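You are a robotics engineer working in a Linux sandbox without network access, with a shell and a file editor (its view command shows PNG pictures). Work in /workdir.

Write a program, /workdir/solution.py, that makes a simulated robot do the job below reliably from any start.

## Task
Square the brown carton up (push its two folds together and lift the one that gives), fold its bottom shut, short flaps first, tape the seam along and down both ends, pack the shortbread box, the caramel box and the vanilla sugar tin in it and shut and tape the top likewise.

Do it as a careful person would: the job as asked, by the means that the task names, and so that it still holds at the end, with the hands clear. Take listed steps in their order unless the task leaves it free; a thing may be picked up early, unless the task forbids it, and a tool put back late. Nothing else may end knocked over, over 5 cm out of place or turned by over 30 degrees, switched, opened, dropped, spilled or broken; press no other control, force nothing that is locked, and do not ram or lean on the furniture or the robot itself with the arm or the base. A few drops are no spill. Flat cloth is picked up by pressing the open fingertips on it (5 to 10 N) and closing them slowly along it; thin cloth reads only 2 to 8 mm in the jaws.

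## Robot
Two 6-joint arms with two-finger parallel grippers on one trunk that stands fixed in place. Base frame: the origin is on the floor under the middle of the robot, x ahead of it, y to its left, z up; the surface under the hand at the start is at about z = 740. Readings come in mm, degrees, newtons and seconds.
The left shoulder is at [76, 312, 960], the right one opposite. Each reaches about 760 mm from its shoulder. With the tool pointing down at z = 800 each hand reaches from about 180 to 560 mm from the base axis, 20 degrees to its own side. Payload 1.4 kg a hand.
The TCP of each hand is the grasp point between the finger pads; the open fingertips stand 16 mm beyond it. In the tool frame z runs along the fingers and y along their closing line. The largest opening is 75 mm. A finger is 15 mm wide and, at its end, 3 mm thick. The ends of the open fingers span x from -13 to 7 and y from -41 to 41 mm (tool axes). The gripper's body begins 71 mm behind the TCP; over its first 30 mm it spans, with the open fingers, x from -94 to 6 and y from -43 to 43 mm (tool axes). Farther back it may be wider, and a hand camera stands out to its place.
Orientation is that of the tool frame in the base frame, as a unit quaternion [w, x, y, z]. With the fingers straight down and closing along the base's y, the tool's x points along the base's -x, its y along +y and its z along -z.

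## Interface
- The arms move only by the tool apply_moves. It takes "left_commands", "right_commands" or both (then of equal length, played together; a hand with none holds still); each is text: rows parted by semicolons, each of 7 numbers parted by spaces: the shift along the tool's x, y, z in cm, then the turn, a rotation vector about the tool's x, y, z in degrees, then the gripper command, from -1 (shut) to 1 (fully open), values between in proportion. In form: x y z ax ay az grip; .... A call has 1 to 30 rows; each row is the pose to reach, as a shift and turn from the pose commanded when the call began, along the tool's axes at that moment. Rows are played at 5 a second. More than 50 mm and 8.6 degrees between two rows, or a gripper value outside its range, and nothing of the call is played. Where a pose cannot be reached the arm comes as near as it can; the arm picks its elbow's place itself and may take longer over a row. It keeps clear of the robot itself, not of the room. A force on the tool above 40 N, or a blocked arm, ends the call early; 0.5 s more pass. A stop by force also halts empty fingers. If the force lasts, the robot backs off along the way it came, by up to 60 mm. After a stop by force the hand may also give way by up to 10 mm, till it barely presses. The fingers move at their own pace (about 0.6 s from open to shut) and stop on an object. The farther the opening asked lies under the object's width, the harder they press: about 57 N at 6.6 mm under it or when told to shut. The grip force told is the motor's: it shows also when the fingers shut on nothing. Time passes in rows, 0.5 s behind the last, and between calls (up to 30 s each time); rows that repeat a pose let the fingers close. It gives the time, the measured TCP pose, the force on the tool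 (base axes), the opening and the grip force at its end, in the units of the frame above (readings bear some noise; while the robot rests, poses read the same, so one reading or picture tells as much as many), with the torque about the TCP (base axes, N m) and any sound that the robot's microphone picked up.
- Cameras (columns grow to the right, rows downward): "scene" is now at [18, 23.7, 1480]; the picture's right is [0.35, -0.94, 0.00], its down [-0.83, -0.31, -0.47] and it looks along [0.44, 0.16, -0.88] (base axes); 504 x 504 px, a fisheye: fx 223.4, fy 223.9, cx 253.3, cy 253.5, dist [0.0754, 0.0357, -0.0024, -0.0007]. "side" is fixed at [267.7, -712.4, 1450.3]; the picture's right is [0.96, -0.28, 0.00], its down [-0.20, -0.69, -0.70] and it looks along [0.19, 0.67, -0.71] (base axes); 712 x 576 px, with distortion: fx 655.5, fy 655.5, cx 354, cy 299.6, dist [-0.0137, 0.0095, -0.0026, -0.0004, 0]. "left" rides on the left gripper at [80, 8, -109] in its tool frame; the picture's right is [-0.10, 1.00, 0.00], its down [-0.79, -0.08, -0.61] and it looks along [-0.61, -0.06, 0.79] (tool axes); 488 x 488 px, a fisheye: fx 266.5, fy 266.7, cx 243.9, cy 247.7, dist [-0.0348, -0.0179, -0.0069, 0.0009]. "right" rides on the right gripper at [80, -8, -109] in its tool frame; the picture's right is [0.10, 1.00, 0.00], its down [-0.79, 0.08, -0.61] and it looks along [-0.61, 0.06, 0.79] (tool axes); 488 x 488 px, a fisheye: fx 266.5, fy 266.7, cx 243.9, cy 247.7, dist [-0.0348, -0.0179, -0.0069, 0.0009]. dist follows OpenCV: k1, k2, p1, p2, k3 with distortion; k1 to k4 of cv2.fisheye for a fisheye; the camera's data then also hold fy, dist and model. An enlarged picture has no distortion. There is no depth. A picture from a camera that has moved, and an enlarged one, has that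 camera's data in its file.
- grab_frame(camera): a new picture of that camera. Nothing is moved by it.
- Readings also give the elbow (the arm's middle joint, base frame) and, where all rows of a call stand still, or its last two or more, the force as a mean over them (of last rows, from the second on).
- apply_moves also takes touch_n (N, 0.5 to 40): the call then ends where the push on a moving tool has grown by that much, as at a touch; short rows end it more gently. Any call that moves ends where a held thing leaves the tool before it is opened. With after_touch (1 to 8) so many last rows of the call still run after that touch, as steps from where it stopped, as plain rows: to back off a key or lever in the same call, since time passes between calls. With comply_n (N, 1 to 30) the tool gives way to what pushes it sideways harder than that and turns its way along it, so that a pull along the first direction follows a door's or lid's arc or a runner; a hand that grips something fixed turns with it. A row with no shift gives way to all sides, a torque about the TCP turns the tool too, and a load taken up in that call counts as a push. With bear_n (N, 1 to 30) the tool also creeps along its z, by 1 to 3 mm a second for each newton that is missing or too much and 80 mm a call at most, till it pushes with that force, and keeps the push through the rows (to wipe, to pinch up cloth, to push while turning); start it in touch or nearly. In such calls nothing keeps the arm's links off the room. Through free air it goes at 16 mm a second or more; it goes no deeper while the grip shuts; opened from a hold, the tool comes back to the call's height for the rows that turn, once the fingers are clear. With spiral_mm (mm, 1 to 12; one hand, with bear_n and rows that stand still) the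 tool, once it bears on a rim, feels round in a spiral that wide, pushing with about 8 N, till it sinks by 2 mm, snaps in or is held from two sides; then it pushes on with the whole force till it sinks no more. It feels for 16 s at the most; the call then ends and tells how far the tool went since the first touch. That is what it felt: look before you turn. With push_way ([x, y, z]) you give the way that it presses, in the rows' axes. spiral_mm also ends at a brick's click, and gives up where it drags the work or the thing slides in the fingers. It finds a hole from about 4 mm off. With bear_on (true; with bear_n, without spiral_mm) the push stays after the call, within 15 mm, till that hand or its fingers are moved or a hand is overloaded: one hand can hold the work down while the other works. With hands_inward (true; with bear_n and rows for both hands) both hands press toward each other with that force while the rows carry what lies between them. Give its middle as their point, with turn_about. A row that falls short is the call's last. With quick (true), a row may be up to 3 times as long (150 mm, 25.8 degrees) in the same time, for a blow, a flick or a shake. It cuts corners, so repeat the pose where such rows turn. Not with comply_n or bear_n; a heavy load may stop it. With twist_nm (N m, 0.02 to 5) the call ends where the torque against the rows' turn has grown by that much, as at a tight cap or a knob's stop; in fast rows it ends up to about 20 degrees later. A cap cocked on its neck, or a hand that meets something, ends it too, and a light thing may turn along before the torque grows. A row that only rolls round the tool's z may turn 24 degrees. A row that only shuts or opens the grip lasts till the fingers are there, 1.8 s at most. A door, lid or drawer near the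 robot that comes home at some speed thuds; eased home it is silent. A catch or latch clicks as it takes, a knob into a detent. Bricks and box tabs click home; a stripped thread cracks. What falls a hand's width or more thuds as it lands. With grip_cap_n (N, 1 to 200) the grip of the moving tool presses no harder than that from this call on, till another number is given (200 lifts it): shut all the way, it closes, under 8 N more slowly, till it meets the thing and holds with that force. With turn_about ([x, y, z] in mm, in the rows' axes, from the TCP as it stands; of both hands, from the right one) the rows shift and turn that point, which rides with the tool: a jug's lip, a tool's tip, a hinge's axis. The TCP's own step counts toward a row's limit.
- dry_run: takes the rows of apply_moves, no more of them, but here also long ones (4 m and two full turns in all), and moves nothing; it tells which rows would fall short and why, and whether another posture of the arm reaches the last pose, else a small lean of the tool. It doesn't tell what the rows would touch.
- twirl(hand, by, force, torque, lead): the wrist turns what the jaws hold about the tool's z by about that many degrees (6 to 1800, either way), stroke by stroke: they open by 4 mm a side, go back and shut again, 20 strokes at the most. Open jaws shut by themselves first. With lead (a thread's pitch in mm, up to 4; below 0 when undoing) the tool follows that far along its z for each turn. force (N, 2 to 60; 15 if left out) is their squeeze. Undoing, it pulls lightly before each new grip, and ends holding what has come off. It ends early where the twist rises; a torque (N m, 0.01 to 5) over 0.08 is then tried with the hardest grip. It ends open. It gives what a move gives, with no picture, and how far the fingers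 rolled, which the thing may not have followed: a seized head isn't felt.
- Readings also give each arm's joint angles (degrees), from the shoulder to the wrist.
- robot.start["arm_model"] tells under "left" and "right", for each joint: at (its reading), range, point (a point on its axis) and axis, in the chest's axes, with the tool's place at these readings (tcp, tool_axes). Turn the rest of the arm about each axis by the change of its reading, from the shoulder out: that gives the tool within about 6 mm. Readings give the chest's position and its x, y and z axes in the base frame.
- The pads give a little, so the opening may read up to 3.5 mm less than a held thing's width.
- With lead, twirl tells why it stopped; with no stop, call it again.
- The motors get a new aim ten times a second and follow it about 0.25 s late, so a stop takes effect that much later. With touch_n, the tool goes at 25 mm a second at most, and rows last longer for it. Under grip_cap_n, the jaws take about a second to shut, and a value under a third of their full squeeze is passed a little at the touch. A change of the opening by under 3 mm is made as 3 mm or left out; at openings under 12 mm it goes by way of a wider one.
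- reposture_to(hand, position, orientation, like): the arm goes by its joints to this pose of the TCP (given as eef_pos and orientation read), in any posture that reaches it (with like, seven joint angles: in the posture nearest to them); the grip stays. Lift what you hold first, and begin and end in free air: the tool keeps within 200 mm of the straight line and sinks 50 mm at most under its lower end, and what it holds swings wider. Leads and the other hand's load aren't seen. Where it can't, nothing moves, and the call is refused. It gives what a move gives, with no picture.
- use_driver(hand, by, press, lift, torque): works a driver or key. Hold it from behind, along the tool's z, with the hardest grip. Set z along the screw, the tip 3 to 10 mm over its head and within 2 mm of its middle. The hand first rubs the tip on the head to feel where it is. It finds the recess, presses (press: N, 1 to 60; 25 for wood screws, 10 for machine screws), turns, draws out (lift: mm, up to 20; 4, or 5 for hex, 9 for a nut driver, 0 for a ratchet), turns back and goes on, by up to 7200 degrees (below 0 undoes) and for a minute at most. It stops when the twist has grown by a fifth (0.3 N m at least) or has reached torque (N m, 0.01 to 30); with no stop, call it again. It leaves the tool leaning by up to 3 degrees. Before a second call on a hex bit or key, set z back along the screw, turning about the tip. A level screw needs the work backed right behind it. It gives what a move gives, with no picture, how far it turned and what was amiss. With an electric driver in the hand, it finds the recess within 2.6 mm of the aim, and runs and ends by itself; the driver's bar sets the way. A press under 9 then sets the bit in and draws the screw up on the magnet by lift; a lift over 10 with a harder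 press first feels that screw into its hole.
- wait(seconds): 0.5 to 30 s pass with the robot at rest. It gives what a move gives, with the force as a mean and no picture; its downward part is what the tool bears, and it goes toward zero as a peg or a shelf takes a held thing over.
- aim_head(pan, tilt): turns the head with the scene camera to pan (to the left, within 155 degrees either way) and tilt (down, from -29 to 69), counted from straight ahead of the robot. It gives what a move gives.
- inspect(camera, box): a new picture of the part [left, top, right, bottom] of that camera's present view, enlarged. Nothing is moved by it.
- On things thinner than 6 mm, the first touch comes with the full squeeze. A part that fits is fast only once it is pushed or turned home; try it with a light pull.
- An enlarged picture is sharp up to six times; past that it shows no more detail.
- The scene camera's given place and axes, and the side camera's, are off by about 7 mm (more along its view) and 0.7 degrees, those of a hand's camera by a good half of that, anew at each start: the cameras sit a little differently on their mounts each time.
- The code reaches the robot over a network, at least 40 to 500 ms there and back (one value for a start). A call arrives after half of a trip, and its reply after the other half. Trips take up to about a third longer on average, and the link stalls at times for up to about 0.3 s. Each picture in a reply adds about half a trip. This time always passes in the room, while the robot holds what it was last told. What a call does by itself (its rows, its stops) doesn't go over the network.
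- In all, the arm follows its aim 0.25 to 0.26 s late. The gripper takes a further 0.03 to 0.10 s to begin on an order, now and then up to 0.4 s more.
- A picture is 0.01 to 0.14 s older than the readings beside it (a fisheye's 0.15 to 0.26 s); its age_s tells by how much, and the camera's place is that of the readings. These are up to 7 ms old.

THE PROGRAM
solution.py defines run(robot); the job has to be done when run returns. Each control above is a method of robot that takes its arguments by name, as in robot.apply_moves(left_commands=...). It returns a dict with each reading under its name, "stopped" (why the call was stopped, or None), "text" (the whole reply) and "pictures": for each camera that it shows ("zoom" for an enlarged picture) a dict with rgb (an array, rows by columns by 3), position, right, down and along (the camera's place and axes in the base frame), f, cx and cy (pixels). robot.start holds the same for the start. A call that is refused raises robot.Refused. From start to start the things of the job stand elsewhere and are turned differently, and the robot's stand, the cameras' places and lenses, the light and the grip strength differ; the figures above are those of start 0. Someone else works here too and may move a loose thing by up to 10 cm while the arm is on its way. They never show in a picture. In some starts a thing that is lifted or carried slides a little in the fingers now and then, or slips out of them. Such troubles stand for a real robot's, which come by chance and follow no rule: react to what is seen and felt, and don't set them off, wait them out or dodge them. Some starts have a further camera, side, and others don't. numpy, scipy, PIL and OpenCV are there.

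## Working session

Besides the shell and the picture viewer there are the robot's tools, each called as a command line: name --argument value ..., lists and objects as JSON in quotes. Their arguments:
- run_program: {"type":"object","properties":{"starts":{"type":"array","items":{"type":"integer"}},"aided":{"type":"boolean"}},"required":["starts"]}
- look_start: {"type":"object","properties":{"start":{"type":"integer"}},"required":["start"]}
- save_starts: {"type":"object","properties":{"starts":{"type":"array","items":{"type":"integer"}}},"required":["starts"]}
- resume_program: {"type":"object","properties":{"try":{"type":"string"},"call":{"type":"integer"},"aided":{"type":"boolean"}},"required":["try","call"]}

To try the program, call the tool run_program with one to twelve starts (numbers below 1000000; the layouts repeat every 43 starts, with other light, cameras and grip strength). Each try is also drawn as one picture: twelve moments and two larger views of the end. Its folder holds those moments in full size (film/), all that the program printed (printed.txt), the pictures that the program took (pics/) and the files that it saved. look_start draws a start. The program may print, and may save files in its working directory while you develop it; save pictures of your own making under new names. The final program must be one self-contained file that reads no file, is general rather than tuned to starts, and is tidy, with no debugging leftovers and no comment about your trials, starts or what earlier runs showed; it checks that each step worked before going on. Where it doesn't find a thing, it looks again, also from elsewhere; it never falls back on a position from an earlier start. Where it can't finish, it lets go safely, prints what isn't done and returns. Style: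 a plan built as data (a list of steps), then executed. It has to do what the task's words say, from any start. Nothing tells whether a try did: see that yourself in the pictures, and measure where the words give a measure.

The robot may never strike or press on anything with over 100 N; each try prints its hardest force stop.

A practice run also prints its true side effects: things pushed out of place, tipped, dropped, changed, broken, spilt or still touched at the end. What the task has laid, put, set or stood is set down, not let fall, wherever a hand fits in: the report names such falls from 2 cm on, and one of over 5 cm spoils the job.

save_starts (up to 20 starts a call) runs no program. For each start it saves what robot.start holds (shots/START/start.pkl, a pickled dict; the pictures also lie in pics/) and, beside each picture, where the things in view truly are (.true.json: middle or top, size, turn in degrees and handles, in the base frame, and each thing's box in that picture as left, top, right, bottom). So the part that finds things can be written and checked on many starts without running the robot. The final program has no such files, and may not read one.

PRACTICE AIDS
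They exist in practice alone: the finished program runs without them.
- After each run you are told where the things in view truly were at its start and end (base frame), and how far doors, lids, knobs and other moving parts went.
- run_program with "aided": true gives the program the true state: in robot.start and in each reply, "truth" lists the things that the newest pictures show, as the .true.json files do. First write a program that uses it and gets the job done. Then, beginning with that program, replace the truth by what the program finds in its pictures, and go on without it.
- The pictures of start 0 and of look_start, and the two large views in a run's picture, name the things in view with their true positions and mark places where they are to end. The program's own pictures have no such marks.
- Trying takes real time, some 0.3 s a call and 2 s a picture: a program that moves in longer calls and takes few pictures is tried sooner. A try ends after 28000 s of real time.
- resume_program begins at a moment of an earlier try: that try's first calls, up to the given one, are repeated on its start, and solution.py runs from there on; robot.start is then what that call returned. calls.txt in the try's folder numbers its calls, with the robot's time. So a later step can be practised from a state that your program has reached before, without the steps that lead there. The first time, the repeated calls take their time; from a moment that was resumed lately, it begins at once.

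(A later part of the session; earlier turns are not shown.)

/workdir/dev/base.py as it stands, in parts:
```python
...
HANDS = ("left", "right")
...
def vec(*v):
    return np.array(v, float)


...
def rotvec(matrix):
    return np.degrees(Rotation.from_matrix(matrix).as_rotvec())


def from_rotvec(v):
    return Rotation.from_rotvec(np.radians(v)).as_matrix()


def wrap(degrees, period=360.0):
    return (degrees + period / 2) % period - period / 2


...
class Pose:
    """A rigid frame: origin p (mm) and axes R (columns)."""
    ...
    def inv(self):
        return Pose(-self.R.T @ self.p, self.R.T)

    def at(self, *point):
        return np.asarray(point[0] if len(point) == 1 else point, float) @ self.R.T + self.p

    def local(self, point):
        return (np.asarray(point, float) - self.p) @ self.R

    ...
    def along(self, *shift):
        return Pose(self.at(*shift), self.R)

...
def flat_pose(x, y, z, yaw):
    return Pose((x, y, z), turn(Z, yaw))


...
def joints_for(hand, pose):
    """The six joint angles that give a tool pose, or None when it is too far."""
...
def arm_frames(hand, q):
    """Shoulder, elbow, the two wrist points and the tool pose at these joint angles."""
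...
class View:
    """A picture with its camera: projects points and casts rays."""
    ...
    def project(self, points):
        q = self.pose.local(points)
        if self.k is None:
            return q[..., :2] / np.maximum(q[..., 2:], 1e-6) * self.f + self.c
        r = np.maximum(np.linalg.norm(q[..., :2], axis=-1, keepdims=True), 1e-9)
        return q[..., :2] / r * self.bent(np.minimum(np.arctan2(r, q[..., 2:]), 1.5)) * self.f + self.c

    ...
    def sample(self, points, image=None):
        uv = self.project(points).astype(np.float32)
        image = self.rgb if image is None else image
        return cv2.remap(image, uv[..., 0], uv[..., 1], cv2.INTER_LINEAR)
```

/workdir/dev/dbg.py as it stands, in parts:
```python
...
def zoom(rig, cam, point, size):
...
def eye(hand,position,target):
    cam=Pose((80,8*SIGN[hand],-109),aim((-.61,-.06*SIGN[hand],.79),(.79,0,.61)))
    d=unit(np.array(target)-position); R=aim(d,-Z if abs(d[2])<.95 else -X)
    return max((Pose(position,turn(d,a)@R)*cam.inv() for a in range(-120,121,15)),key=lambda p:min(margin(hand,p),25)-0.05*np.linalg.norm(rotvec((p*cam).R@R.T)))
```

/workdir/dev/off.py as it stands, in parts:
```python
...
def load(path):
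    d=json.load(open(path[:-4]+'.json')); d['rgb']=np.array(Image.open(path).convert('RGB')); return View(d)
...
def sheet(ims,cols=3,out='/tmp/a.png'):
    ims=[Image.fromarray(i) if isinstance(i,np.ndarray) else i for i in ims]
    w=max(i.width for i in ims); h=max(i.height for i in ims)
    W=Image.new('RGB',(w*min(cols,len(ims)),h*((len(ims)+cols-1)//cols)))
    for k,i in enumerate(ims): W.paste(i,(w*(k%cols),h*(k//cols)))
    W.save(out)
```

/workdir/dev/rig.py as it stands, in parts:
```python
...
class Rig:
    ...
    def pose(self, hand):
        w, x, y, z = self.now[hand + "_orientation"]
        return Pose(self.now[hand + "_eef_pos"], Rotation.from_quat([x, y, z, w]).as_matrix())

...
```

run_program --starts '[14,3,10]' --aided true

```text
start 14: the program ran to its end; ended at 264 s after 154 calls; force stops 0; side effects: none; picture: runs/053_start14/film.png
truly, at the start (base frame, mm): brown carton middle [395.0, -8.0, 742.0], turned -102.0 degrees; shortbread box middle [574.0, 362.0, 769.0], turned 119.0 degrees; brown carton inside top [352.0, 1.0, 818.0], turned -102.0 degrees; caramel box middle [483.0, 309.0, 766.0], turned 123.0 degrees; vanilla sugar tin middle [387.0, 264.0, 768.0], turned 127.0 degrees; brown carton back bottom flap middle [277.0, -137.0, 751.0], turned to 0.0 degrees (shut 90.0, open 0.0); brown carton front bottom flap middle [308.0, 10.0, 742.0], turned to 0.0 degrees (shut 90.0, open 0.0); brown carton left bottom flap middle [320.0, 44.0, 748.0], turned to 0.0 degrees (shut 90.0, open 0.0); brown carton back wall middle [364.0, -155.0, 751.0], turned to 178.0 degrees (shut 90.0, open 0.0); brown carton left wall middle [403.0, 26.0, 748.0], turned to 2.0 degrees (shut 90.0, open 0.0); brown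 carton back top flap middle [451.0, -173.0, 751.0], turned to 0.0 degrees (shut 90.0, open 0.0); sweets board middle [483.0, 309.0, 744.0], turned 123.0 degrees; brown carton front top flap middle [482.0, -27.0, 742.0], turned to 0.0 degrees (shut 90.0, open 0.0); brown carton left top flap middle [486.0, 8.0, 748.0], turned to 0.0 degrees (shut 90.0, open 0.0); red tape gun middle [395.0, -393.0, 778.0], turned 1.0 degrees; tape board middle [407.0, -396.0, 744.0], turned -94.0 degrees
truly, at the end (base frame, mm): brown carton middle [395.0, -8.0, 742.0], turned -102.0 degrees; shortbread box middle [574.0, 362.0, 769.0], turned 119.0 degrees; brown carton inside top [352.0, 1.0, 818.0], turned -102.0 degrees; caramel box middle [483.0, 309.0, 766.0], turned 123.0 degrees; vanilla sugar tin middle [387.0, 264.0, 768.0], turned 127.0 degrees; red tape gun middle [395.0, -393.0, 778.0], turned 1.0 degrees; tape board middle [407.0, -396.0, 744.0], turned -94.0 degrees
truly, parts that move: brown carton back bottom flap turns from 90 (shut) to 0 (open) degrees: 0 at the start, 0 to 0 on the way, 0 at the end; brown carton front bottom flap turns from 90 (shut) to 0 (open) degrees: 0 at the start, 0 to 0 on the way, 0 at the end; brown carton left bottom flap turns from 90 (shut) to 0 (open) degrees: 0 at the start, 0 to 0 on the way, 0 at the end; brown carton back wall turns from 90 (shut) to 0 (open) degrees: 178 at the start, 178 to 178 on the way, 178 at the end; brown carton left wall turns from 90 (shut) to 0 (open) degrees: 2 at the start, 2 to 2 on the way, 2 at the end; brown carton back top flap turns from 90 (shut) to 0 (open) degrees: 0 at the start, 0 to 0 on the way, 0 at the end; brown carton front top flap turns from 90 (shut) to 0 (open) degrees: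 0 at the start, 0 to 0 on the way, 0 at the end; brown carton left top flap turns from 90 (shut) to 0 (open) degrees: 0 at the start, 0 to 0 on the way, 0 at the end
the right arm was stopped on its way
49 {'name': 'brown carton', 'centre': [395.0, -8.0, 742.0], 'size': [220.0, 101.0, 4.0], 'yaw': -102.0, 'tilt': 0, 'foot_top_z': [740.0, 743.0]}

start 3: the program ran to its end; ended at 252 s after 154 calls; force stops 0; side effects: none; picture: runs/053_start3/film.png
truly, at the start (base frame, mm): shortbread box middle [398.0, 222.0, 769.0], turned -112.0 degrees; brown carton inside top [405.0, -105.0, 818.0], turned -96.0 degrees; caramel box middle [496.0, 185.0, 766.0], turned -108.0 degrees; vanilla sugar tin middle [592.0, 138.0, 768.0], turned -104.0 degrees; brown carton back bottom flap middle [346.0, -250.0, 751.0], turned to 0.0 degrees (shut 90.0, open 0.0); brown carton front bottom flap middle [361.0, -101.0, 742.0], turned to 0.0 degrees (shut 90.0, open 0.0); brown carton back wall middle [434.0, -259.0, 751.0], turned to 178.0 degrees (shut 90.0, open 0.0); brown carton right bottom flap middle [346.0, -285.0, 744.0], turned to -0.0 degrees (shut 90.0, open 0.0); brown carton left bottom flap middle [369.0, -66.0, 748.0], turned to 0.0 degrees (shut 90.0, open 0.0); brown carton right wall middle [430.0, -294.0, 744.0], turned to 2.0 degrees (shut 90.0, open 0.0); brown carton left wall middle [453.0, -75.0, 748.0], turned to 2.0 degrees (shut 90.0, open 0.0); brown carton back top flap middle [522.0, -268.0, 751.0], turned to 0.0 degrees (shut 90.0, open 0.0); brown carton right top flap middle [515.0, -303.0, 744.0], turned to -0.0 degrees (shut 90.0, open 0.0); brown carton front top flap middle [538.0, -119.0, 742.0], turned to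 0.0 degrees (shut 90.0, open 0.0); brown carton left top flap middle [538.0, -84.0, 748.0], turned to 0.0 degrees (shut 90.0, open 0.0); sweets board middle [496.0, 185.0, 744.0], turned -108.0 degrees
truly, at the end (base frame, mm): brown carton middle [449.0, -110.0, 742.0], turned -96.0 degrees; shortbread box middle [398.0, 222.0, 769.0], turned -112.0 degrees; brown carton inside top [405.0, -105.0, 818.0], turned -96.0 degrees; caramel box middle [496.0, 185.0, 766.0], turned -108.0 degrees; vanilla sugar tin middle [592.0, 138.0, 768.0], turned -104.0 degrees; red tape gun middle [464.0, -569.0, 778.0], turned 7.0 degrees; tape board middle [476.0, -571.0, 744.0], turned -88.0 degrees; brown carton right bottom flap middle [346.0, -285.0, 744.0], turned to -0.0 degrees (shut 90.0, open 0.0); brown carton back bottom flap middle [346.0, -250.0, 751.0], turned to 0.0 degrees (shut 90.0, open 0.0); brown carton right wall middle [430.0, -294.0, 744.0], turned to 2.0 degrees (shut 90.0, open 0.0); brown carton back wall middle [434.0, -259.0, 751.0], turned to 178.0 degrees (shut 90.0, open 0.0)
truly, parts that move: brown carton back bottom flap turns from 90 (shut) to 0 (open) degrees: 0 at the start, 0 to 0 on the way, 0 at the end; brown carton front bottom flap turns from 90 (shut) to 0 (open) degrees: 0 at the start, 0 to 0 on the way, 0 at the end; brown carton back wall turns from 90 (shut) to 0 (open) degrees: 178 at the start, 178 to 178 on the way, 178 at the end; brown carton right bottom flap turns from 90 (shut) to 0 (open) degrees: -0 at the start, -0 to -0 on the way, -0 at the end; brown carton left bottom flap turns from 90 (shut) to 0 (open) degrees: 0 at the start, 0 to 0 on the way, 0 at the end; brown carton right wall turns from 90 (shut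) to 0 (open) degrees: 2 at the start, 2 to 2 on the way, 2 at the end; brown carton left wall turns from 90 (shut) to 0 (open) degrees: 2 at the start, 2 to 2 on the way, 2 at the end; brown carton back top flap turns from 90 (shut) to 0 (open) degrees: 0 at the start, 0 to 0 on the way, 0 at the end
the right arm was stopped on its way
49 {'name': 'brown carton', 'centre': [449.0, -110.0, 742.0], 'size': [220.0, 101.0, 4.0], 'yaw': -96.0, 'tilt': 0, 'foot_top_z': [740.0, 743.0]}

start 10: the program ran to its end; ended at 249 s after 154 calls; force stops 0; side effects: none; picture: runs/053_start10/film.png
truly, at the start (base frame, mm): shortbread box middle [442.0, 143.0, 769.0], turned -17.0 degrees; brown carton inside top [441.0, -52.0, 818.0], turned -93.0 degrees; caramel box middle [470.0, 244.0, 766.0], turned -12.0 degrees; vanilla sugar tin middle [507.0, 344.0, 768.0], turned -8.0 degrees; brown carton back bottom flap middle [390.0, -200.0, 751.0], turned to 0.0 degrees (shut 90.0, open 0.0); brown carton front bottom flap middle [397.0, -50.0, 742.0], turned to 0.0 degrees (shut 90.0, open 0.0); brown carton left bottom flap middle [403.0, -15.0, 748.0], turned to 0.0 degrees (shut 90.0, open 0.0); sweets board middle [470.0, 244.0, 744.0], turned -12.0 degrees; brown carton right bottom flap middle [392.0, -235.0, 744.0], turned to -0.0 degrees (shut 90.0, open 0.0); brown carton back wall middle [478.0, -204.0, 751.0], turned to 178.0 degrees (shut 90.0, open 0.0); brown carton left wall middle [487.0, -19.0, 748.0], turned to 2.0 degrees (shut 90.0, open 0.0); brown carton right wall middle [477.0, -239.0, 744.0], turned to 2.0 degrees (shut 90.0, open 0.0); brown carton back top flap middle [567.0, -208.0, 751.0], turned to 0.0 degrees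 (shut 90.0, open 0.0); brown carton front top flap middle [574.0, -59.0, 742.0], turned to 0.0 degrees (shut 90.0, open 0.0); brown carton left top flap middle [572.0, -23.0, 748.0], turned to 0.0 degrees (shut 90.0, open 0.0); brown carton right top flap middle [561.0, -243.0, 744.0], turned to -0.0 degrees (shut 90.0, open 0.0)
truly, at the end (base frame, mm): shortbread box middle [442.0, 143.0, 769.0], turned -17.0 degrees; brown carton inside top [441.0, -52.0, 818.0], turned -93.0 degrees; caramel box middle [470.0, 244.0, 766.0], turned -12.0 degrees; vanilla sugar tin middle [507.0, 344.0, 768.0], turned -8.0 degrees; red tape gun middle [496.0, -519.0, 778.0], turned 12.0 degrees; tape board middle [508.0, -520.0, 744.0], turned -83.0 degrees
truly, parts that move: brown carton back bottom flap turns from 90 (shut) to 0 (open) degrees: 0 at the start, 0 to 0 on the way, 0 at the end; brown carton front bottom flap turns from 90 (shut) to 0 (open) degrees: 0 at the start, 0 to 0 on the way, 0 at the end; brown carton left bottom flap turns from 90 (shut) to 0 (open) degrees: 0 at the start, 0 to 0 on the way, 0 at the end; brown carton right bottom flap turns from 90 (shut) to 0 (open) degrees: -0 at the start, -0 to -0 on the way, -0 at the end; brown carton back wall turns from 90 (shut) to 0 (open) degrees: 178 at the start, 178 to 178 on the way, 178 at the end; brown carton left wall turns from 90 (shut) to 0 (open) degrees: 2 at the start, 2 to 2 on the way, 2 at the end; brown carton right wall turns from 90 (shut) to 0 (open) degrees: 2 at the start, 2 to 2 on the way, 2 at the end; brown carton back top flap turns from 90 (shut) to 0 (open) degrees: 0 at the start, 0 to 0 on the way, 0 at the end
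the right arm was stopped on its way
49 {'name': 'brown carton', 'centre': [486.0, -54.0, 742.0], 'size': [220.0, 101.0, 4.0], 'yaw': -93.0, 'tilt': 0, 'foot_top_z': [740.0, 743.0]}
```

```bash
cd /workdir/runs/053_start14; ls . pics | head -30; grep -n -i "stop\|reach" calls.txt | head -5 | cut -c1-300; head -c 600 calls.txt; cd ../../dev; ./sheet.py 53 0:20 5 300
```

```text
.:
cal.pkl
calls.txt
film
film.png
pics
printed.txt
solution.py

pics:
000_left.json
000_left.png
000_right.json
000_right.png
000_scene.json
000_scene.png
000_side.json
000_side.png
005_scene.json
005_scene.png
007_scene.json
007_scene.png
009_scene.json
009_scene.png
011_scene.json
011_scene.png
013_scene.json
013_scene.png
015_scene.json
015_scene.png
1 2.7 s apply_moves
2 7.0 s apply_moves
3 8.7 s aim_head
4 8.8 s grab_frame
5 10.5 s aim_head
6 10.6 s grab_frame
7 12.6 s aim_head
8 12.8 s grab_frame
9 14.4 s aim_head
10 14.6 s grab_frame
11 16.2 s aim_head
12 16.4 s grab_frame
13 17.8 s aim_head
14 18.0 s grab_frame
15 18.2 s inspect
16 18.5 s inspect
17 18.8 s inspect
18 23.2 s apply_moves
19 24.4 s wait
20 24.6 s grab_frame
21 27.4 s apply_moves
22 28.6 s wait
23 28.8 s grab_frame
24 31.2 s apply_moves
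25 32.4 s wait
26 32.5 s grab_frame
27 35.0 s apply_moves
28 36.1 s wait
29 36.3 s grab_frame
30 41.9 s apply_moves
31 43.1 s wait
32 43./workdir/runs/053_start3 20 (1500, 1200)
```

View /tmp/a.png

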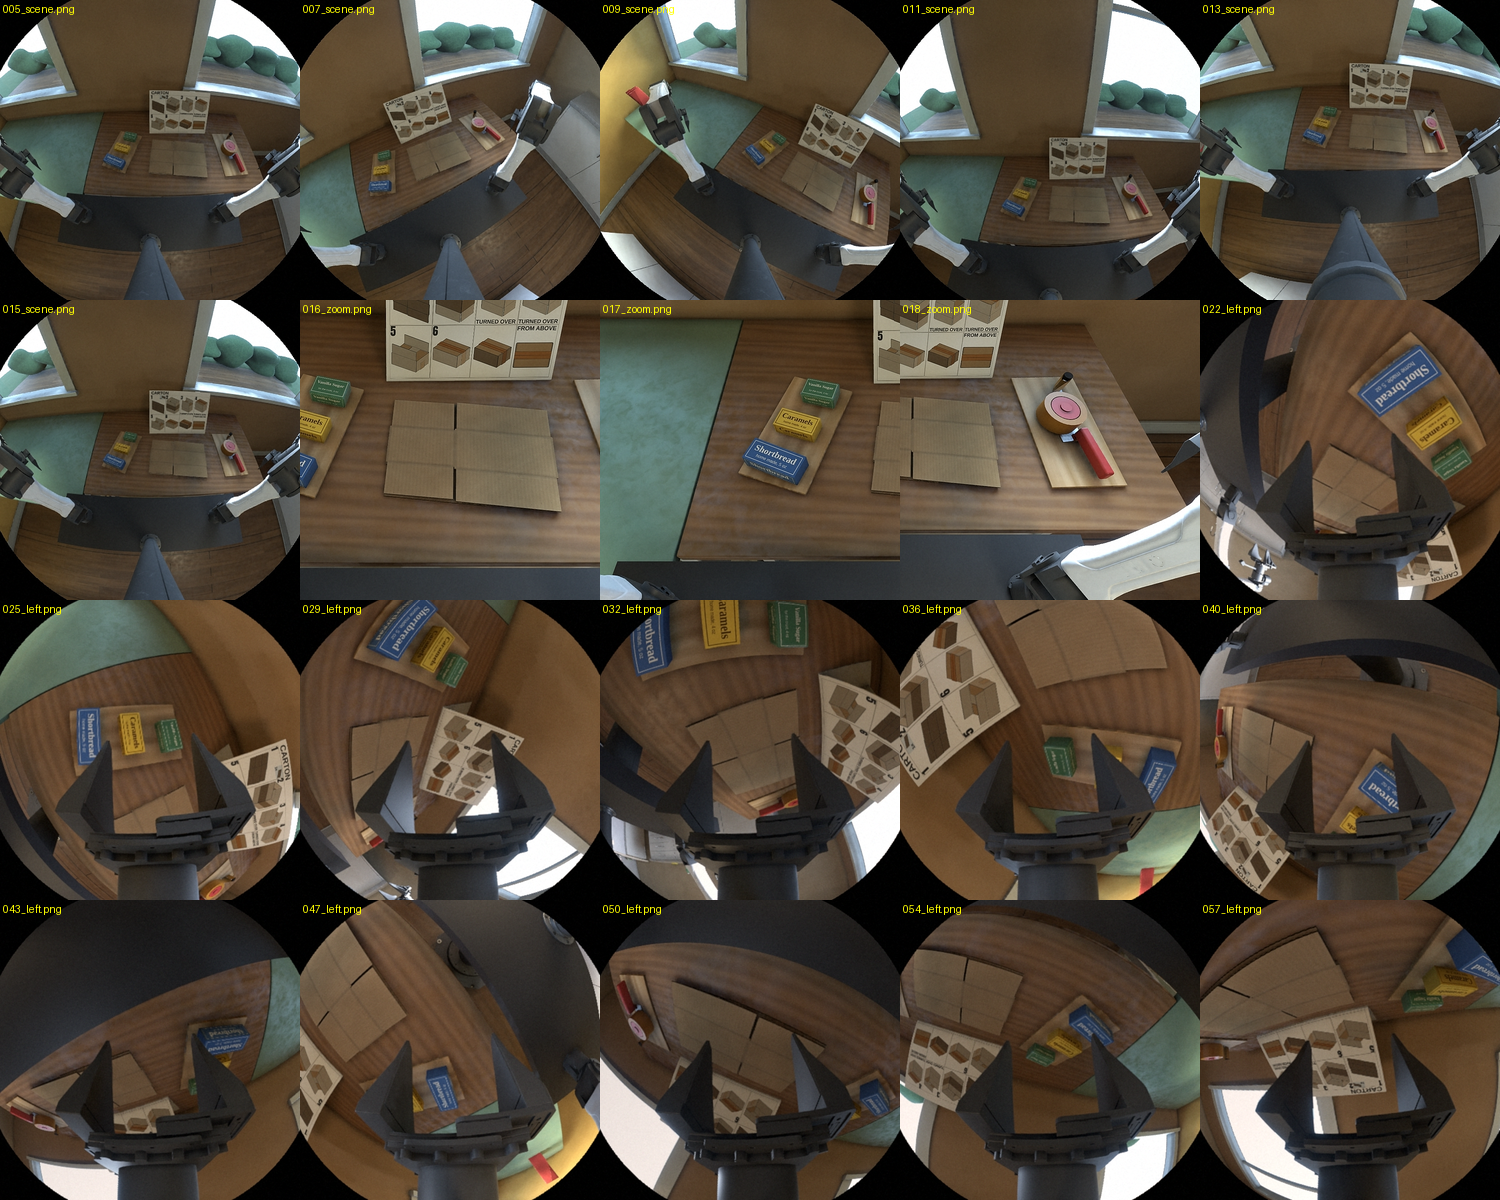

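```bash
cd /workdir/dev; cat > cal1.py <<'EOF'
import pickle,sys,glob
from off import *
def heightmap(T,gx,gy):
    H=np.full(gx.shape,740.0); ok=np.ones(gx.shape,bool); P=np.stack([gx,gy,0*gx],-1)
    def inside(F,a,b): q=F.local(P); return (abs(q[...,0])<a)&(abs(q[...,1])<b)
    for n in ('sweets board','tape board'):
        if n in T: t=T[n]; H[inside(flat_pose(*t['centre'],t['yaw']),t['size'][0]/2,t['size'][1]/2)]=749
    c=T['brown carton']; C=flat_pose(*c['centre'][:2],740,wrap(c['yaw']+90,180)).along(0,-75,0); H[inside(C,126,187)]=751
    ok&=C.local(P)[...,0]<185
    for n in ('shortbread box','caramel box','vanilla sugar tin'):
        t=T[n]; F=flat_pose(*t['centre'],t['yaw']); H[inside(F,t['size'][0]/2+3,t['size'][1]/2+3)]=t['foot_top_z'][1]
        ok&=~(inside(F,t['size'][0]/2+35,t['size'][1]/2+35)&~inside(F,t['size'][0]/2+3,t['size'][1]/2+3))
    t=T['red tape gun']; ok&=~inside(flat_pose(*t['centre'],t['yaw']),190,90)
    ok&=C.local(P)[...,0]>-215
    return H,ok
def grey(im): 
    g=np.log(im.astype(np.float32).mean(2)+8); return cv2.GaussianBlur(g,(0,0),1.0)-cv2.GaussianBlur(g,(0,0),8)
def seen(v,P,hand=False):
    uv=v.project(P); h,w=v.rgb.shape[:2]; m=(uv[...,0]>3)&(uv[...,0]<w-4)&(uv[...,1]>3)&(uv[...,1]<h-4)&(v.pose.local(P)[...,2]>0)
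    if hand: m&=(np.linalg.norm(uv-v.c,axis=-1)<265)&~((uv[...,1]>205+np.maximum(abs(uv[...,0]-244)-90,0)*1.2)&(abs(uv[...,0]-244)<175))
    return m
def solve(v,P,A,okA,corners,verbose=False):
    start=v.pose
    for r,n,f in ((30,14,10.),(10,12,3.),(4,9,1.5),(3,9,1.0)):
        B=grey(v.sample(P)); okB=seen(v,P,True); pts=[];uvs=[]
        for i,j in corners:
            if min(i,j)<n+r or i+n+r>=A.shape[0] or j+n+r>=A.shape[1] or not okB[i-n:i+n+1,j-n:j+n+1].all(): continue
            s=cv2.matchTemplate(B[i-n-r:i+n+r+1,j-n-r:j+n+r+1],A[i-n:i+n+1,j-n:j+n+1],cv2.TM_CCOEFF_NORMED)
            a,b=np.unravel_index(s.argmax(),s.shape)
            if s[a,b]<.65 or min(a,b)==0 or max(a,b)==2*r: continue
            da=.5*(s[a-1,b]-s[a+1,b])/(s[a-1,b]-2*s[a,b]+s[a+1,b]); db=.5*(s[a,b-1]-s[a,b+1])/(s[a,b-1]-2*s[a,b]+s[a,b+1])
            pts.append(P[i,j]); uvs.append(v.project(P[i,j]+1.5*vec(a+da-r,b+db-r,0)))
        if len(pts)<12: return None
        pts,uvs=np.array(pts),np.array(uvs)
        def res(x):
            v.pose=Pose(start.p+x[:3],from_rotvec(x[3:])@start.R); return np.r_[(v.project(pts)-uvs).ravel(),x[:3]/30,x[3:]/10]
        x=optimize.least_squares(res,np.r_[v.pose.p-start.p,rotvec(v.pose.R@start.R.T)]+1e-3,loss='cauchy',f_scale=f/2).x; e=np.linalg.norm(res(x)[:-6].reshape(-1,2),axis=1)
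    return x,pts[e<1.5],uvs[e<1.5],len(e)
if __name__=='__main__':
  for s in sys.argv[1:]:
    d='/workdir/runs/053_start%s/'%s; D=pickle.load(open(d+'cal.pkl','rb')); T={t['name']:t for k in D for t in k['truth']}
    gx,gy=np.meshgrid(np.arange(150,800,1.5),np.arange(-750,600,1.5),indexing='ij'); H,ok=heightmap(T,gx,gy); P=np.stack([gx,gy,H],-1)
    im=np.zeros(gx.shape+(3,),np.uint8); okA=np.zeros(gx.shape,bool)
    for f in sorted(glob.glob(d+'pics/*zoom.png'))[::-1]:
        v=load(f); m=seen(v,P); im[m]=v.sample(P)[m]; okA|=m; head=v.pose.p
    A=grey(im); okA&=ok
    corners=cv2.goodFeaturesToTrack(A,500,0.004,9,mask=cv2.erode(okA.astype(np.uint8),np.ones((9,9))),blockSize=9)[:,0,::-1].astype(int)
    vis=im.copy(); vis[~okA]//=2
    for i,j in corners: vis[i-1:i+2,j-1:j+2]=(0,255,255)
    Image.fromarray(vis).save('/tmp/a.png')
    files=[f for f in sorted(glob.glob(d+'pics/*.png')) if ('left' in f or 'right' in f) and '000_' not in f]; out=[]
    for f,k in zip(files,D[5:]):
        r=solve(load(f),P,A,okA,corners)
        if r is not None and len(r[1])>15: out.append((k,r))
        if s=='3': print(k['cam'],k['q'][k['cam']].round(),None if r is None else (r[0],len(r[1]),r[3]))
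    pickle.dump((head,out),open('/tmp/cal%s.pkl'%s,'wb')); print(s,len(out))
EOF
python3 cal1.py 14 10 3
```

```text
14 28
10 38
left [ 20.  27.  82.  78.  78. -42.] (array([ 0.7, -1.5,  0. ,  2.3, -0.6, -1.5]), 42, 45)
left [ 45.  21.  86.  68. 136. -58.] (array([ 3.6, -1.7, -1.5,  3. ,  0.4, -1.6]), 74, 78)
left [ 56.  -8. 127.  26. 129. -21.] (array([ 2.3,  6.6,  0.9,  3.2, -0.7, -0.8]), 64, 66)
left [ 29.  30.  76.  58.  78. -73.] (array([ 2.3,  3.3, -2.6,  1.4, -0. , -1.6]), 26, 35)
left [ 30.  29.  85.  41.  94. 100.] (array([ -3.6,   0.1, -10.8,   3. ,   0.9,  -1.3]), 40, 49)
left [ 6. 28. 97. 79. 58. 11.] (array([-0.1,  0.4, -1.5,  1.1, -0.1, -2.3]), 53, 55)
left [ 63.  -1. 122.  56. 103.  46.] (array([-0.5,  7.3, -2.8,  2.6, -1.1, -1.5]), 65, 67)
left [ 42.   9.  95.  77.  79. 104.] (array([-1.9, -0.9, -8.3,  2.3,  0.2, -2. ]), 36, 39)
left [ 63.  17. 106.  30.  93.  80.] (array([ 19.5, -11. ,  30.1,   3.7,   6.3,  -0.8]), 20, 21)
left [ 50.  -5. 104.  68. 102.  77.] (array([-2.1,  2.1, -7.9,  3.2, -0.1, -1.5]), 95, 96)
left [ 53.  14. 127.  -3. 121.  29.] (array([-2.5, 18.7, -3.3, -0.5,  0.1, -0.3]), 19, 23)
left [ 14.   4. 132.  28.  39.   8.] (array([-3.4,  6.5, -2.4,  0.9, -0.8, -1.2]), 24, 30)
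left [ 30. -15. 120.  66.  84.  77.] (array([ -1.8,   2.3, -11.3,   2.2,   0.1,  -1.6]), 50, 52)
left [ 35. -26. 129.  50.  96. -99.] (array([ 4.9, -0.5,  0.1,  2. ,  0.1, -1.5]), 96, 117)
left [53. 52. 43. 78. 78. 85.] (array([ -2.1,   4.3, -12.4,   2.9,  -0.7,  -1.7]), 79, 85)
left [ 41.   9. 119.  34. 119.  16.] (array([-2.2,  5.1, -0.2,  3. ,  0.2, -1.3]), 76, 83)
left [  1. -16. 129.  43.  60.  12.] (array([-2.6,  0.6, -2.1,  2.1,  0.4, -1. ]), 87, 93)
left [40. 35. 72. 56. 73. 43.] (array([-17. ,  14.8, -17.5,   0.5,  -3.8,  -1.1]), 30, 38)
left [  8. -11. 149.  28.  35.  80.] (array([ 2.9, -2.5,  1.9,  1.7,  1. , -1.3]), 37, 41)
left [ 60.  50.  69.  64. 145.  -8.] (array([ 3.1,  3.7,  1.3,  3.4, -0.2, -1.1]), 45, 47)
left [  7.  12. 114.  51.  74.  44.] (array([-4.8, -4. , -2.2,  2.4,  0.5, -2. ]), 48, 56)
left [   7.  -12.  144.    8.   61. -100.] (array([ 3.2,  1.5, -2.9,  1.1,  0.2, -1.1]), 32, 38)
right [ 64.  20. 116.  29. 139. -46.] (array([ 4.7, -7.2, -6.7, -0.1, -0. , -2.5]), 24, 29)
right [ 28.   1. 102.  61.  79.  10.] (array([-1.3,  6.9, -3.8, -1.5,  3.1, -3.3]), 90, 96)
right [  4.   1. 133.  57.  68.  22.] None
right [ 18.  22.  88.  61.  85. -94.] (array([-7.5, -0.5, -9.9, -1.6,  2.6, -3.6]), 15, 21)
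right [ -3.  25. 109.  66.  32. -51.] (array([-9.1, -2.4, 20.4, -2.1,  4.9, -1.2]), 25, 26)
right [  29.   15.  114.   24.   81. -100.] (array([ -5.7,  -6.4, -14.9,  -0.8,   2.8,  -3.5]), 17, 18)
right [ 11.  13. 120.  50.  43.  83.] (array([11.2,  8.9, -9.2, -1.8,  4.3, -2.6]), 93, 99)
right [ 12.   6. 116.  54.  40. -15.] (array([-4.8,  7. ,  0.7, -1.7,  4.9, -1.9]), 32, 39)
right [ 22.  -3. 114.  33.  46.  76.] (array([ 8.7,  7.8, -5.7, -0.9,  4.8, -2.7]), 93, 94)
right [ 48. -15. 118.  48.  74.  40.] (array([-4.1, -6.5, -0.9, -0.8,  2.8, -2.8]), 26, 28)
right [ 13.  15. 109.  51.  77. -36.] (array([-19.6, -12.5, -17.6,   3.4,  -1.2,  -2.5]), 16, 21)
right [ 64.  -2. 127.  69. 154. -75.] (array([ 4.5, -5. , -4.1,  0.4, -1.9, -1.7]), 60, 61)
right [ 44.  -5. 122.  61. 123. -44.] (array([-0.3, -0.7, -2.9, -0.8,  0.4, -2.6]), 61, 65)
right [ -4.  -8. 127.  34.  34.  66.] (array([11.5, 10.6, -4.1,  1. ,  5.3, -1.9]), 93, 99)
right [-16.  11. 103.  67.  48.  39.] (array([10.8, 12.5, -3.3,  1. ,  4.6, -2.3]), 85, 93)
right [ 16.   4. 117.  44.  57. -21.] (array([-17. ,   2.5, -12.4,  -0.5,   1.5,  -3. ]), 19, 23)
right [  5.   3. 128.  13. 103. -73.] (array([ -3.2,   4.3, -10.4,   1.9,   2.7,  -2.6]), 36, 54)
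right [ 35.  -7. 128.  20.  72.  21.] (array([ -7.4,  -6.8, -10.1,   1.3,   2.7,  -2.6]), 22, 25)
right [ 69.  33. 102.  73. 137. -55.] (array([ 3.9, -7.1, -1.7, -0.3, -2.5, -2.1]), 82, 90)
right [  65.   10.  139.  -30.  139. -104.] (array([  8.2,  -6.7, -12. ,   0.9,   1.3,  -1.8]), 24, 27)
right [ 19.  10. 116.  30.  46.  90.] (array([11.8,  8.1, -7.6, -1.3,  4.7, -2.9]), 64, 64)
right [ 67.   7. 102.  70. 127.  96.] (array([  8.6,  -1.3, -13.2,  -0.6,  -1.3,  -2.6]), 83, 90)
3 42
```

View /tmp/a.png

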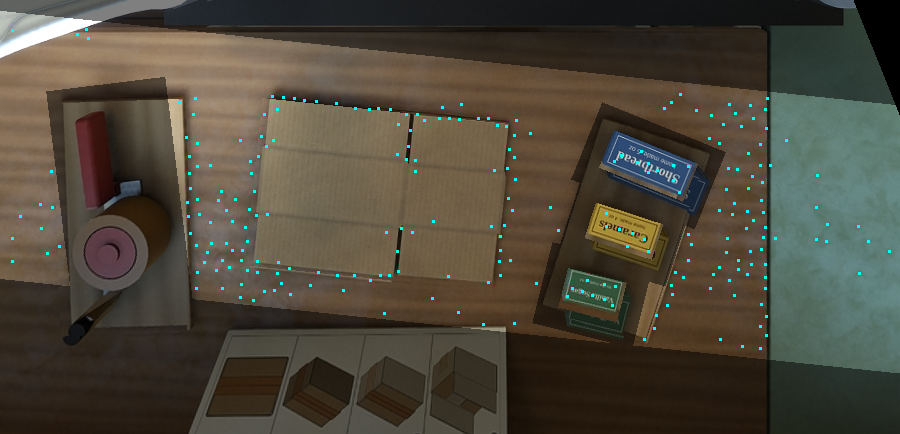

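```bash
cd /workdir/dev; cat > cal2.py <<'EOF'
import pickle,sys
from off import *
def frames(hand,q):
    return arm_frames(hand,q)
def gravity(hand,q):
    def U(q):
        s,e,w,sw,t=arm_frames(hand,q)
        return 9.81e-3*(1.4*(s[2]+.5*(e[2]-s[2]))+1.0*(e[2]+.5*(w[2]-e[2]))+.4*(sw[2]+20)+.35*sw[2]+.75*t.at(-35,0,-100)[2]+.08*t.at(70,0,-115)[2])
    return np.array([-(U(q+d)-U(q))/math.radians(.01) for d in np.eye(6)*.01])
def data(s):
    head,out=pickle.load(open('/tmp/cal%s.pkl'%s,'rb')); O=[]
    for k,(x,pts,uvs,n) in out:
        h=k['cam']; tcp=Pose(*k['tcp'][h]); q=joints_for(h,tcp)
        v=View(dict(rgb=None,position=k['pose'][0],right=k['pose'][1][:,0],down=k['pose'][1][:,1],along=k['pose'][1][:,2],f=k['f'][0],fy=k['f'][1],cx=k['c'][0],cy=k['c'][1],dist=k['k'],model='fisheye'))
        O.append(dict(h=h,q=q,qr=k['q'][h],mount=arm_frames(h,q)[4].inv()*v.pose,v=v,pts=pts,uvs=uvs,g=gravity(h,q),x=x,lag=k['sent'][h]-q))
    return head,O
def fit(s,terms,show=False):
    head,O=data(s)
    def un(x): 
        return x[:6],{h:x[6+i*36:42+i*36].reshape(6,6) for i,h in enumerate(HANDS)}
    prior=np.r_[[7]*3,[.7]*3,np.tile(np.r_[[4]*3,[.5]*3,[2]*6,np.array([1,.3,.3,1,1,1])*(1 if 'c' in terms else 1e-6),[1 if 'b' in terms else 1e-6]*6,[.02 if 's' in terms else 1e-8]*6,[1 if 'l' in terms else 1e-6]*6],2)]
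    def parts(z):
        hd,A=un(z*prior); Rh=from_rotvec(hd[3:]); R=[]
        for o in O:
            a=A[o['h']]; d=(o['pts']-head)@Rh.T; c=head+hd[:3]; P=c+d*((o['pts'][:,2:]-c[2])/d[:,2:])
            dq=a[1]+a[2]*o['g']+a[3]*np.tanh(o['g']/.03)+a[4]*(o['q']-(20,10,110,40,90,0))+a[5]*np.tanh(o['lag']/.2)
            o['v'].pose=arm_frames(o['h'],o['q']+dq)[4]*o['mount']*Pose(a[0,:3],from_rotvec(a[0,3:]))
            R.append(o['v'].project(P)-o['uvs'])
        return R
    r=optimize.least_squares(lambda z:np.r_[np.concatenate([e.ravel()*(20/len(e))**.5*.3 for e in parts(z)]),z],np.zeros(78),loss='soft_l1',f_scale=1)
    R=parts(r.x); rms=np.array([np.sqrt((e**2).sum(1).mean()) for e in R]); hd,A=un(r.x*prior)
    print(s,terms or '-','median rms px %.2f p80 %.2f'%(np.median(rms),np.percentile(rms,80)),'head',hd)
    if show:
        np.set_printoptions(precision=2)
        for h in HANDS: print('  ',h,'mount',A[h][0],'off',A[h][1],*[(t,A[h][i]*(100 if t=='s' else 1)) for i,t in zip((2,3,4,5),'cbsl') if t in terms])
        np.set_printoptions(precision=1)
if __name__=='__main__':
    for s in ('3','10','14'):
        for t in sys.argv[1:]: fit(s,t.strip('-+'),t[-1]=='+')
EOF
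time python3 cal2.py -+ c b s l cb+
```

```text
3 - median rms px 1.32 p80 2.11 head [-13.2   8.6  10.2  -0.7  -0.   -0.9]
   left mount [-0.81 -1.48 -3.05 -0.1   0.35  0.49] off [ 0.99 -0.12  0.29  1.22  0.94 -1.51]
   right mount [-0.47 -1.79 -1.89  0.13  0.12  0.29] off [-0.55 -0.29  1.07  2.06  0.82  3.54]
3 c median rms px 1.17 p80 1.97 head [-13.3   7.9   7.6  -0.6  -0.   -0.9]
3 b median rms px 1.19 p80 2.08 head [-12.9   6.9   9.2  -0.6  -0.   -1. ]
3 s median rms px 1.17 p80 2.00 head [-11.4   9.6   5.8  -0.8  -0.   -0.9]
3 l median rms px 1.30 p80 2.07 head [-13.1   8.8   9.2  -0.7  -0.1  -0.9]
3 cb median rms px 1.21 p80 1.96 head [-12.7   7.6   7.6  -0.6   0.   -0.9]
   left mount [-1.15 -1.54 -2.56 -0.18  0.36  0.51] off [ 1.12 -0.63  0.65  0.88  0.96 -1.39] ('c', array([-0.  ,  0.05,  0.01,  0.01, -0.22,  0.09])) ('b', array([ 0.  , -0.15,  0.16,  0.05, -0.01,  0.06]))
   right mount [-0.57 -2.05 -0.91  0.15  0.21  0.42] off [-0.4  -1.16  0.06  1.88  0.8   3.53] ('c', array([-0.  ,  0.11,  0.3 , -0.17,  0.14, -0.02])) ('b', array([-0.  , -0.26,  0.01,  0.01,  0.15, -0.03]))
10 - median rms px 1.36 p80 1.68 head [ 1.4 -0.8 21.2 -0.6  1.1  0.3]
   left mount [  0.17  10.35 -16.44  -0.03   0.35   0.35] off [-1.04  1.2  -0.77  2.77 -1.04 -1.06]
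   right mount [ 2.98  0.54 -9.93 -0.04  0.39 -0.01] off [ 0.69 -0.01  0.19  0.19  0.21 -3.37]
10 c median rms px 1.18 p80 1.41 head [ 2.4  0.6 18.4 -0.7  1.3  0.5]
10 b median rms px 1.31 p80 1.65 head [ 1.5 -1.2 20.8 -0.6  1.1  0.2]
10 s median rms px 1.17 p80 1.46 head [ 5.6  1.7 15.4 -0.8  1.4  0.4]
10 l median rms px 1.21 p80 1.42 head [ 1.8 -1.  20.5 -0.6  1.1  0.4]
10 cb median rms px 1.19 p80 1.38 head [ 2.4  0.7 18.2 -0.7  1.3  0.4]
   left mount [ -0.26   8.93 -13.92  -0.05   0.34   0.36] off [-1.02 -0.47  0.23  2.21 -1.06 -0.95] ('c', array([ 0.  ,  0.09,  0.05,  0.1 ,  0.9 , -0.14])) ('b', array([ 0.  , -0.12,  0.06,  0.13, -0.14, -0.  ]))
   right mount [ 2.95  0.89 -8.77  0.05  0.44  0.01] off [ 0.99 -0.77  0.08  0.1   0.15 -3.27] ('c', array([-0.  ,  0.1 ,  0.09,  0.12,  0.31, -0.5 ])) ('b', array([ 0.  , -0.18,  0.02, -0.03,  0.06, -0.06]))
14 - median rms px 1.54 p80 1.93 head [-3.9  3.7 19.  -0.2  0.9 -2.1]
   left mount [-2.47  1.51 -7.13 -0.05  0.06  0.02] off [ 0.18  0.16  0.45  0.27 -2.49  3.21]
   right mount [-0.47 -1.01 -4.99 -0.   -0.17 -0.22] off [-1.27  1.15  0.33  3.62  2.11 -2.01]
14 c median rms px 1.33 p80 1.72 head [-3.8  3.6 13.9 -0.2  0.8 -1.9]
14 b median rms px 1.38 p80 1.85 head [-4.5  4.1 20.5 -0.3  0.8 -2.1]
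14 s median rms px 1.36 p80 1.62 head [ 0.4  4.   8.4 -0.1  1.1 -2.1]
14 l median rms px 1.37 p80 1.72 head [-4.3  2.5 16.8 -0.1  0.7 -1.9]
14 cb median rms px 1.29 p80 1.74 head [-3.8  3.5 13.7 -0.2  0.8 -1.9]
   left mount [-3.09  0.47 -4.47  0.06  0.11  0.07] off [ 0.05 -1.2   0.79  0.05 -2.45  3.29] ('c', array([ 0.  ,  0.11,  0.05,  0.32,  0.52, -0.27])) ('b', array([-0.  , -0.27,  0.19,  0.05,  0.06, -0.07]))
   right mount [ 0.03 -1.69 -0.79  0.12 -0.07 -0.17] off [-0.91  0.38  0.1   3.43  2.01 -2.1 ] ('c', array([-0.  , -0.07,  0.15,  0.4 ,  0.26, -0.11])) ('b', array([-0.  ,  0.09,  0.03,  0.01,  0.2 , -0.08]))
real	1m23.076s
user	1m37.613s
sys	0m0.325s
```

```bash
cd /workdir/dev; cat > cal3.py <<'EOF'
from cal2 import *
ims=[]
for s in ('3','10','14'):
    d='/workdir/runs/053_start%s/'%s; D=pickle.load(open(d+'cal.pkl','rb'))
    for h in HANDS:
        K=[k for k in D if k['cam']==h]
        q=np.array([joints_for(h,Pose(*k['tcp'][h])) for k in K]); lag=np.array([k['sent'][h] for k in K])-q; g=np.array([gravity(h,a) for a in q])
        qr=np.array([k['q'][h] for k in K])
        dp=np.array([arm_frames(h,k['sent'][h])[4].p-k['tcp'][h][0] for k in K])
        np.set_printoptions(precision=2)
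        print(s,h,'lag mean',lag.mean(0),'sd',lag.std(0),'slope',np.array([np.polyfit(g[:,j],lag[:,j],1)[0] for j in range(1,6)]),'dp',dp.mean(0),dp.std(0),'q-qr',(q-qr).std(0).max().round(2))
        F=np.array([np.array(Image.open(f).convert('RGB')) for f in sorted(glob.glob(d+'pics/*_%s.png'%h))[1:11]])
        m=np.percentile(F,70,axis=0).astype(np.uint8); v=load(sorted(glob.glob(d+'pics/*_%s.png'%h))[1]); P=Pose(*K[0]['tcp'][h])
        im=Image.fromarray(m[180:330,130:360]).resize((690,450),Image.BICUBIC); dr=ImageDraw.Draw(im)
        for y in (-37.5,37.5):
            u=(v.project(P.at(7,y,16))-(130,180)+.5)*3; dr.ellipse([*(u-3),*(u+3)],outline=(0,255,0))
        ims.append(im); print('   mount',P.inv()*v.pose,v.f,v.c,v.rgb.shape)
sheet(ims,2)
EOF
python3 cal3.py
```

```text
3 left lag mean [ 0.04 -0.04  0.01 -0.08  0.13 -0.11] sd [0.2  0.47 0.56 0.56 0.3  0.3 ] slope [ 0.08  0.37 -0.49 -0.65 -0.91] dp [0.08 0.07 0.16] [1.35 0.81 1.88] q-qr 0.12
   mount [79.7 7.3 -108.3 | x -0.10 1.00 0.00 | z -0.61 -0.06 0.79] [266.5 266.7] [243.9 247.7] (488, 488, 3)
3 right lag mean [-0.35 -0.2   0.5  -0.43 -0.02  0.27] sd [0.37 0.34 0.46 0.46 0.35 0.4 ] slope [ 0.13  0.18 -0.37 -0.51 -1.82] dp [-0.04 -1.87 -0.69] [1.76 2.03 1.73] q-qr 0.1
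   mount [79.9 -7.5 -109.6 | x 0.10 1.00 -0.00 | z -0.61 0.06 0.79] [266.5 266.7] [243.9 247.7] (488, 488, 3)
10 left lag mean [ 0.    0.01 -0.06  0.08  0.03 -0.08] sd [0.2  0.39 0.35 0.3  0.31 0.35] slope [ 0.09  0.02 -0.33 -0.49 -1.61] dp [-0.09  0.07  0.1 ] [0.97 0.96 2.06] q-qr 0.09
   mount [80.3 8.6 -104.6 | x -0.10 1.00 -0.00 | z -0.61 -0.06 0.79] [266.5 266.7] [243.9 247.7] (488, 488, 3)
10 right lag mean [-0.21 -0.23  0.04 -0.24 -0.    0.33] sd [0.25 0.36 0.4  0.53 0.35 0.37] slope [ 0.16  0.1  -0.45 -0.54 -3.13] dp [ 0.85 -0.51  1.53] [1.42 1.33 1.82] q-qr 0.06
   mount [80.0 -7.7 -108.6 | x 0.09 1.00 -0.00 | z -0.61 0.06 0.79] [266.5 266.7] [243.9 247.7] (488, 488, 3)
14 left lag mean [-0.01  0.04 -0.04  0.02 -0.05 -0.08] sd [0.23 0.39 0.38 0.29 0.36 0.26] slope [ 0.08  0.01 -0.23 -0.67 -0.59] dp [-0.17 -0.18 -0.02] [0.89 1.12 1.59] q-qr 0.1
   mount [79.9 7.8 -109.0 | x -0.10 1.00 0.00 | z -0.61 -0.06 0.79] [266.5 266.7] [243.9 247.7] (488, 488, 3)
14 right lag mean [-0.29 -0.01 -0.11 -0.1  -0.15  0.19] sd [0.29 0.33 0.43 0.42 0.36 0.5 ] slope [ 0.16  0.07 -0.24 -0.56 -2.16] dp [ 1.06 -0.47  0.97] [1.47 1.63 1.81] q-qr 0.1
   mount [80.1 -7.6 -109.4 | x 0.10 1.00 -0.00 | z -0.61 0.06 0.79] [266.5 266.7] [243.9 247.7] (488, 488, 3)
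```

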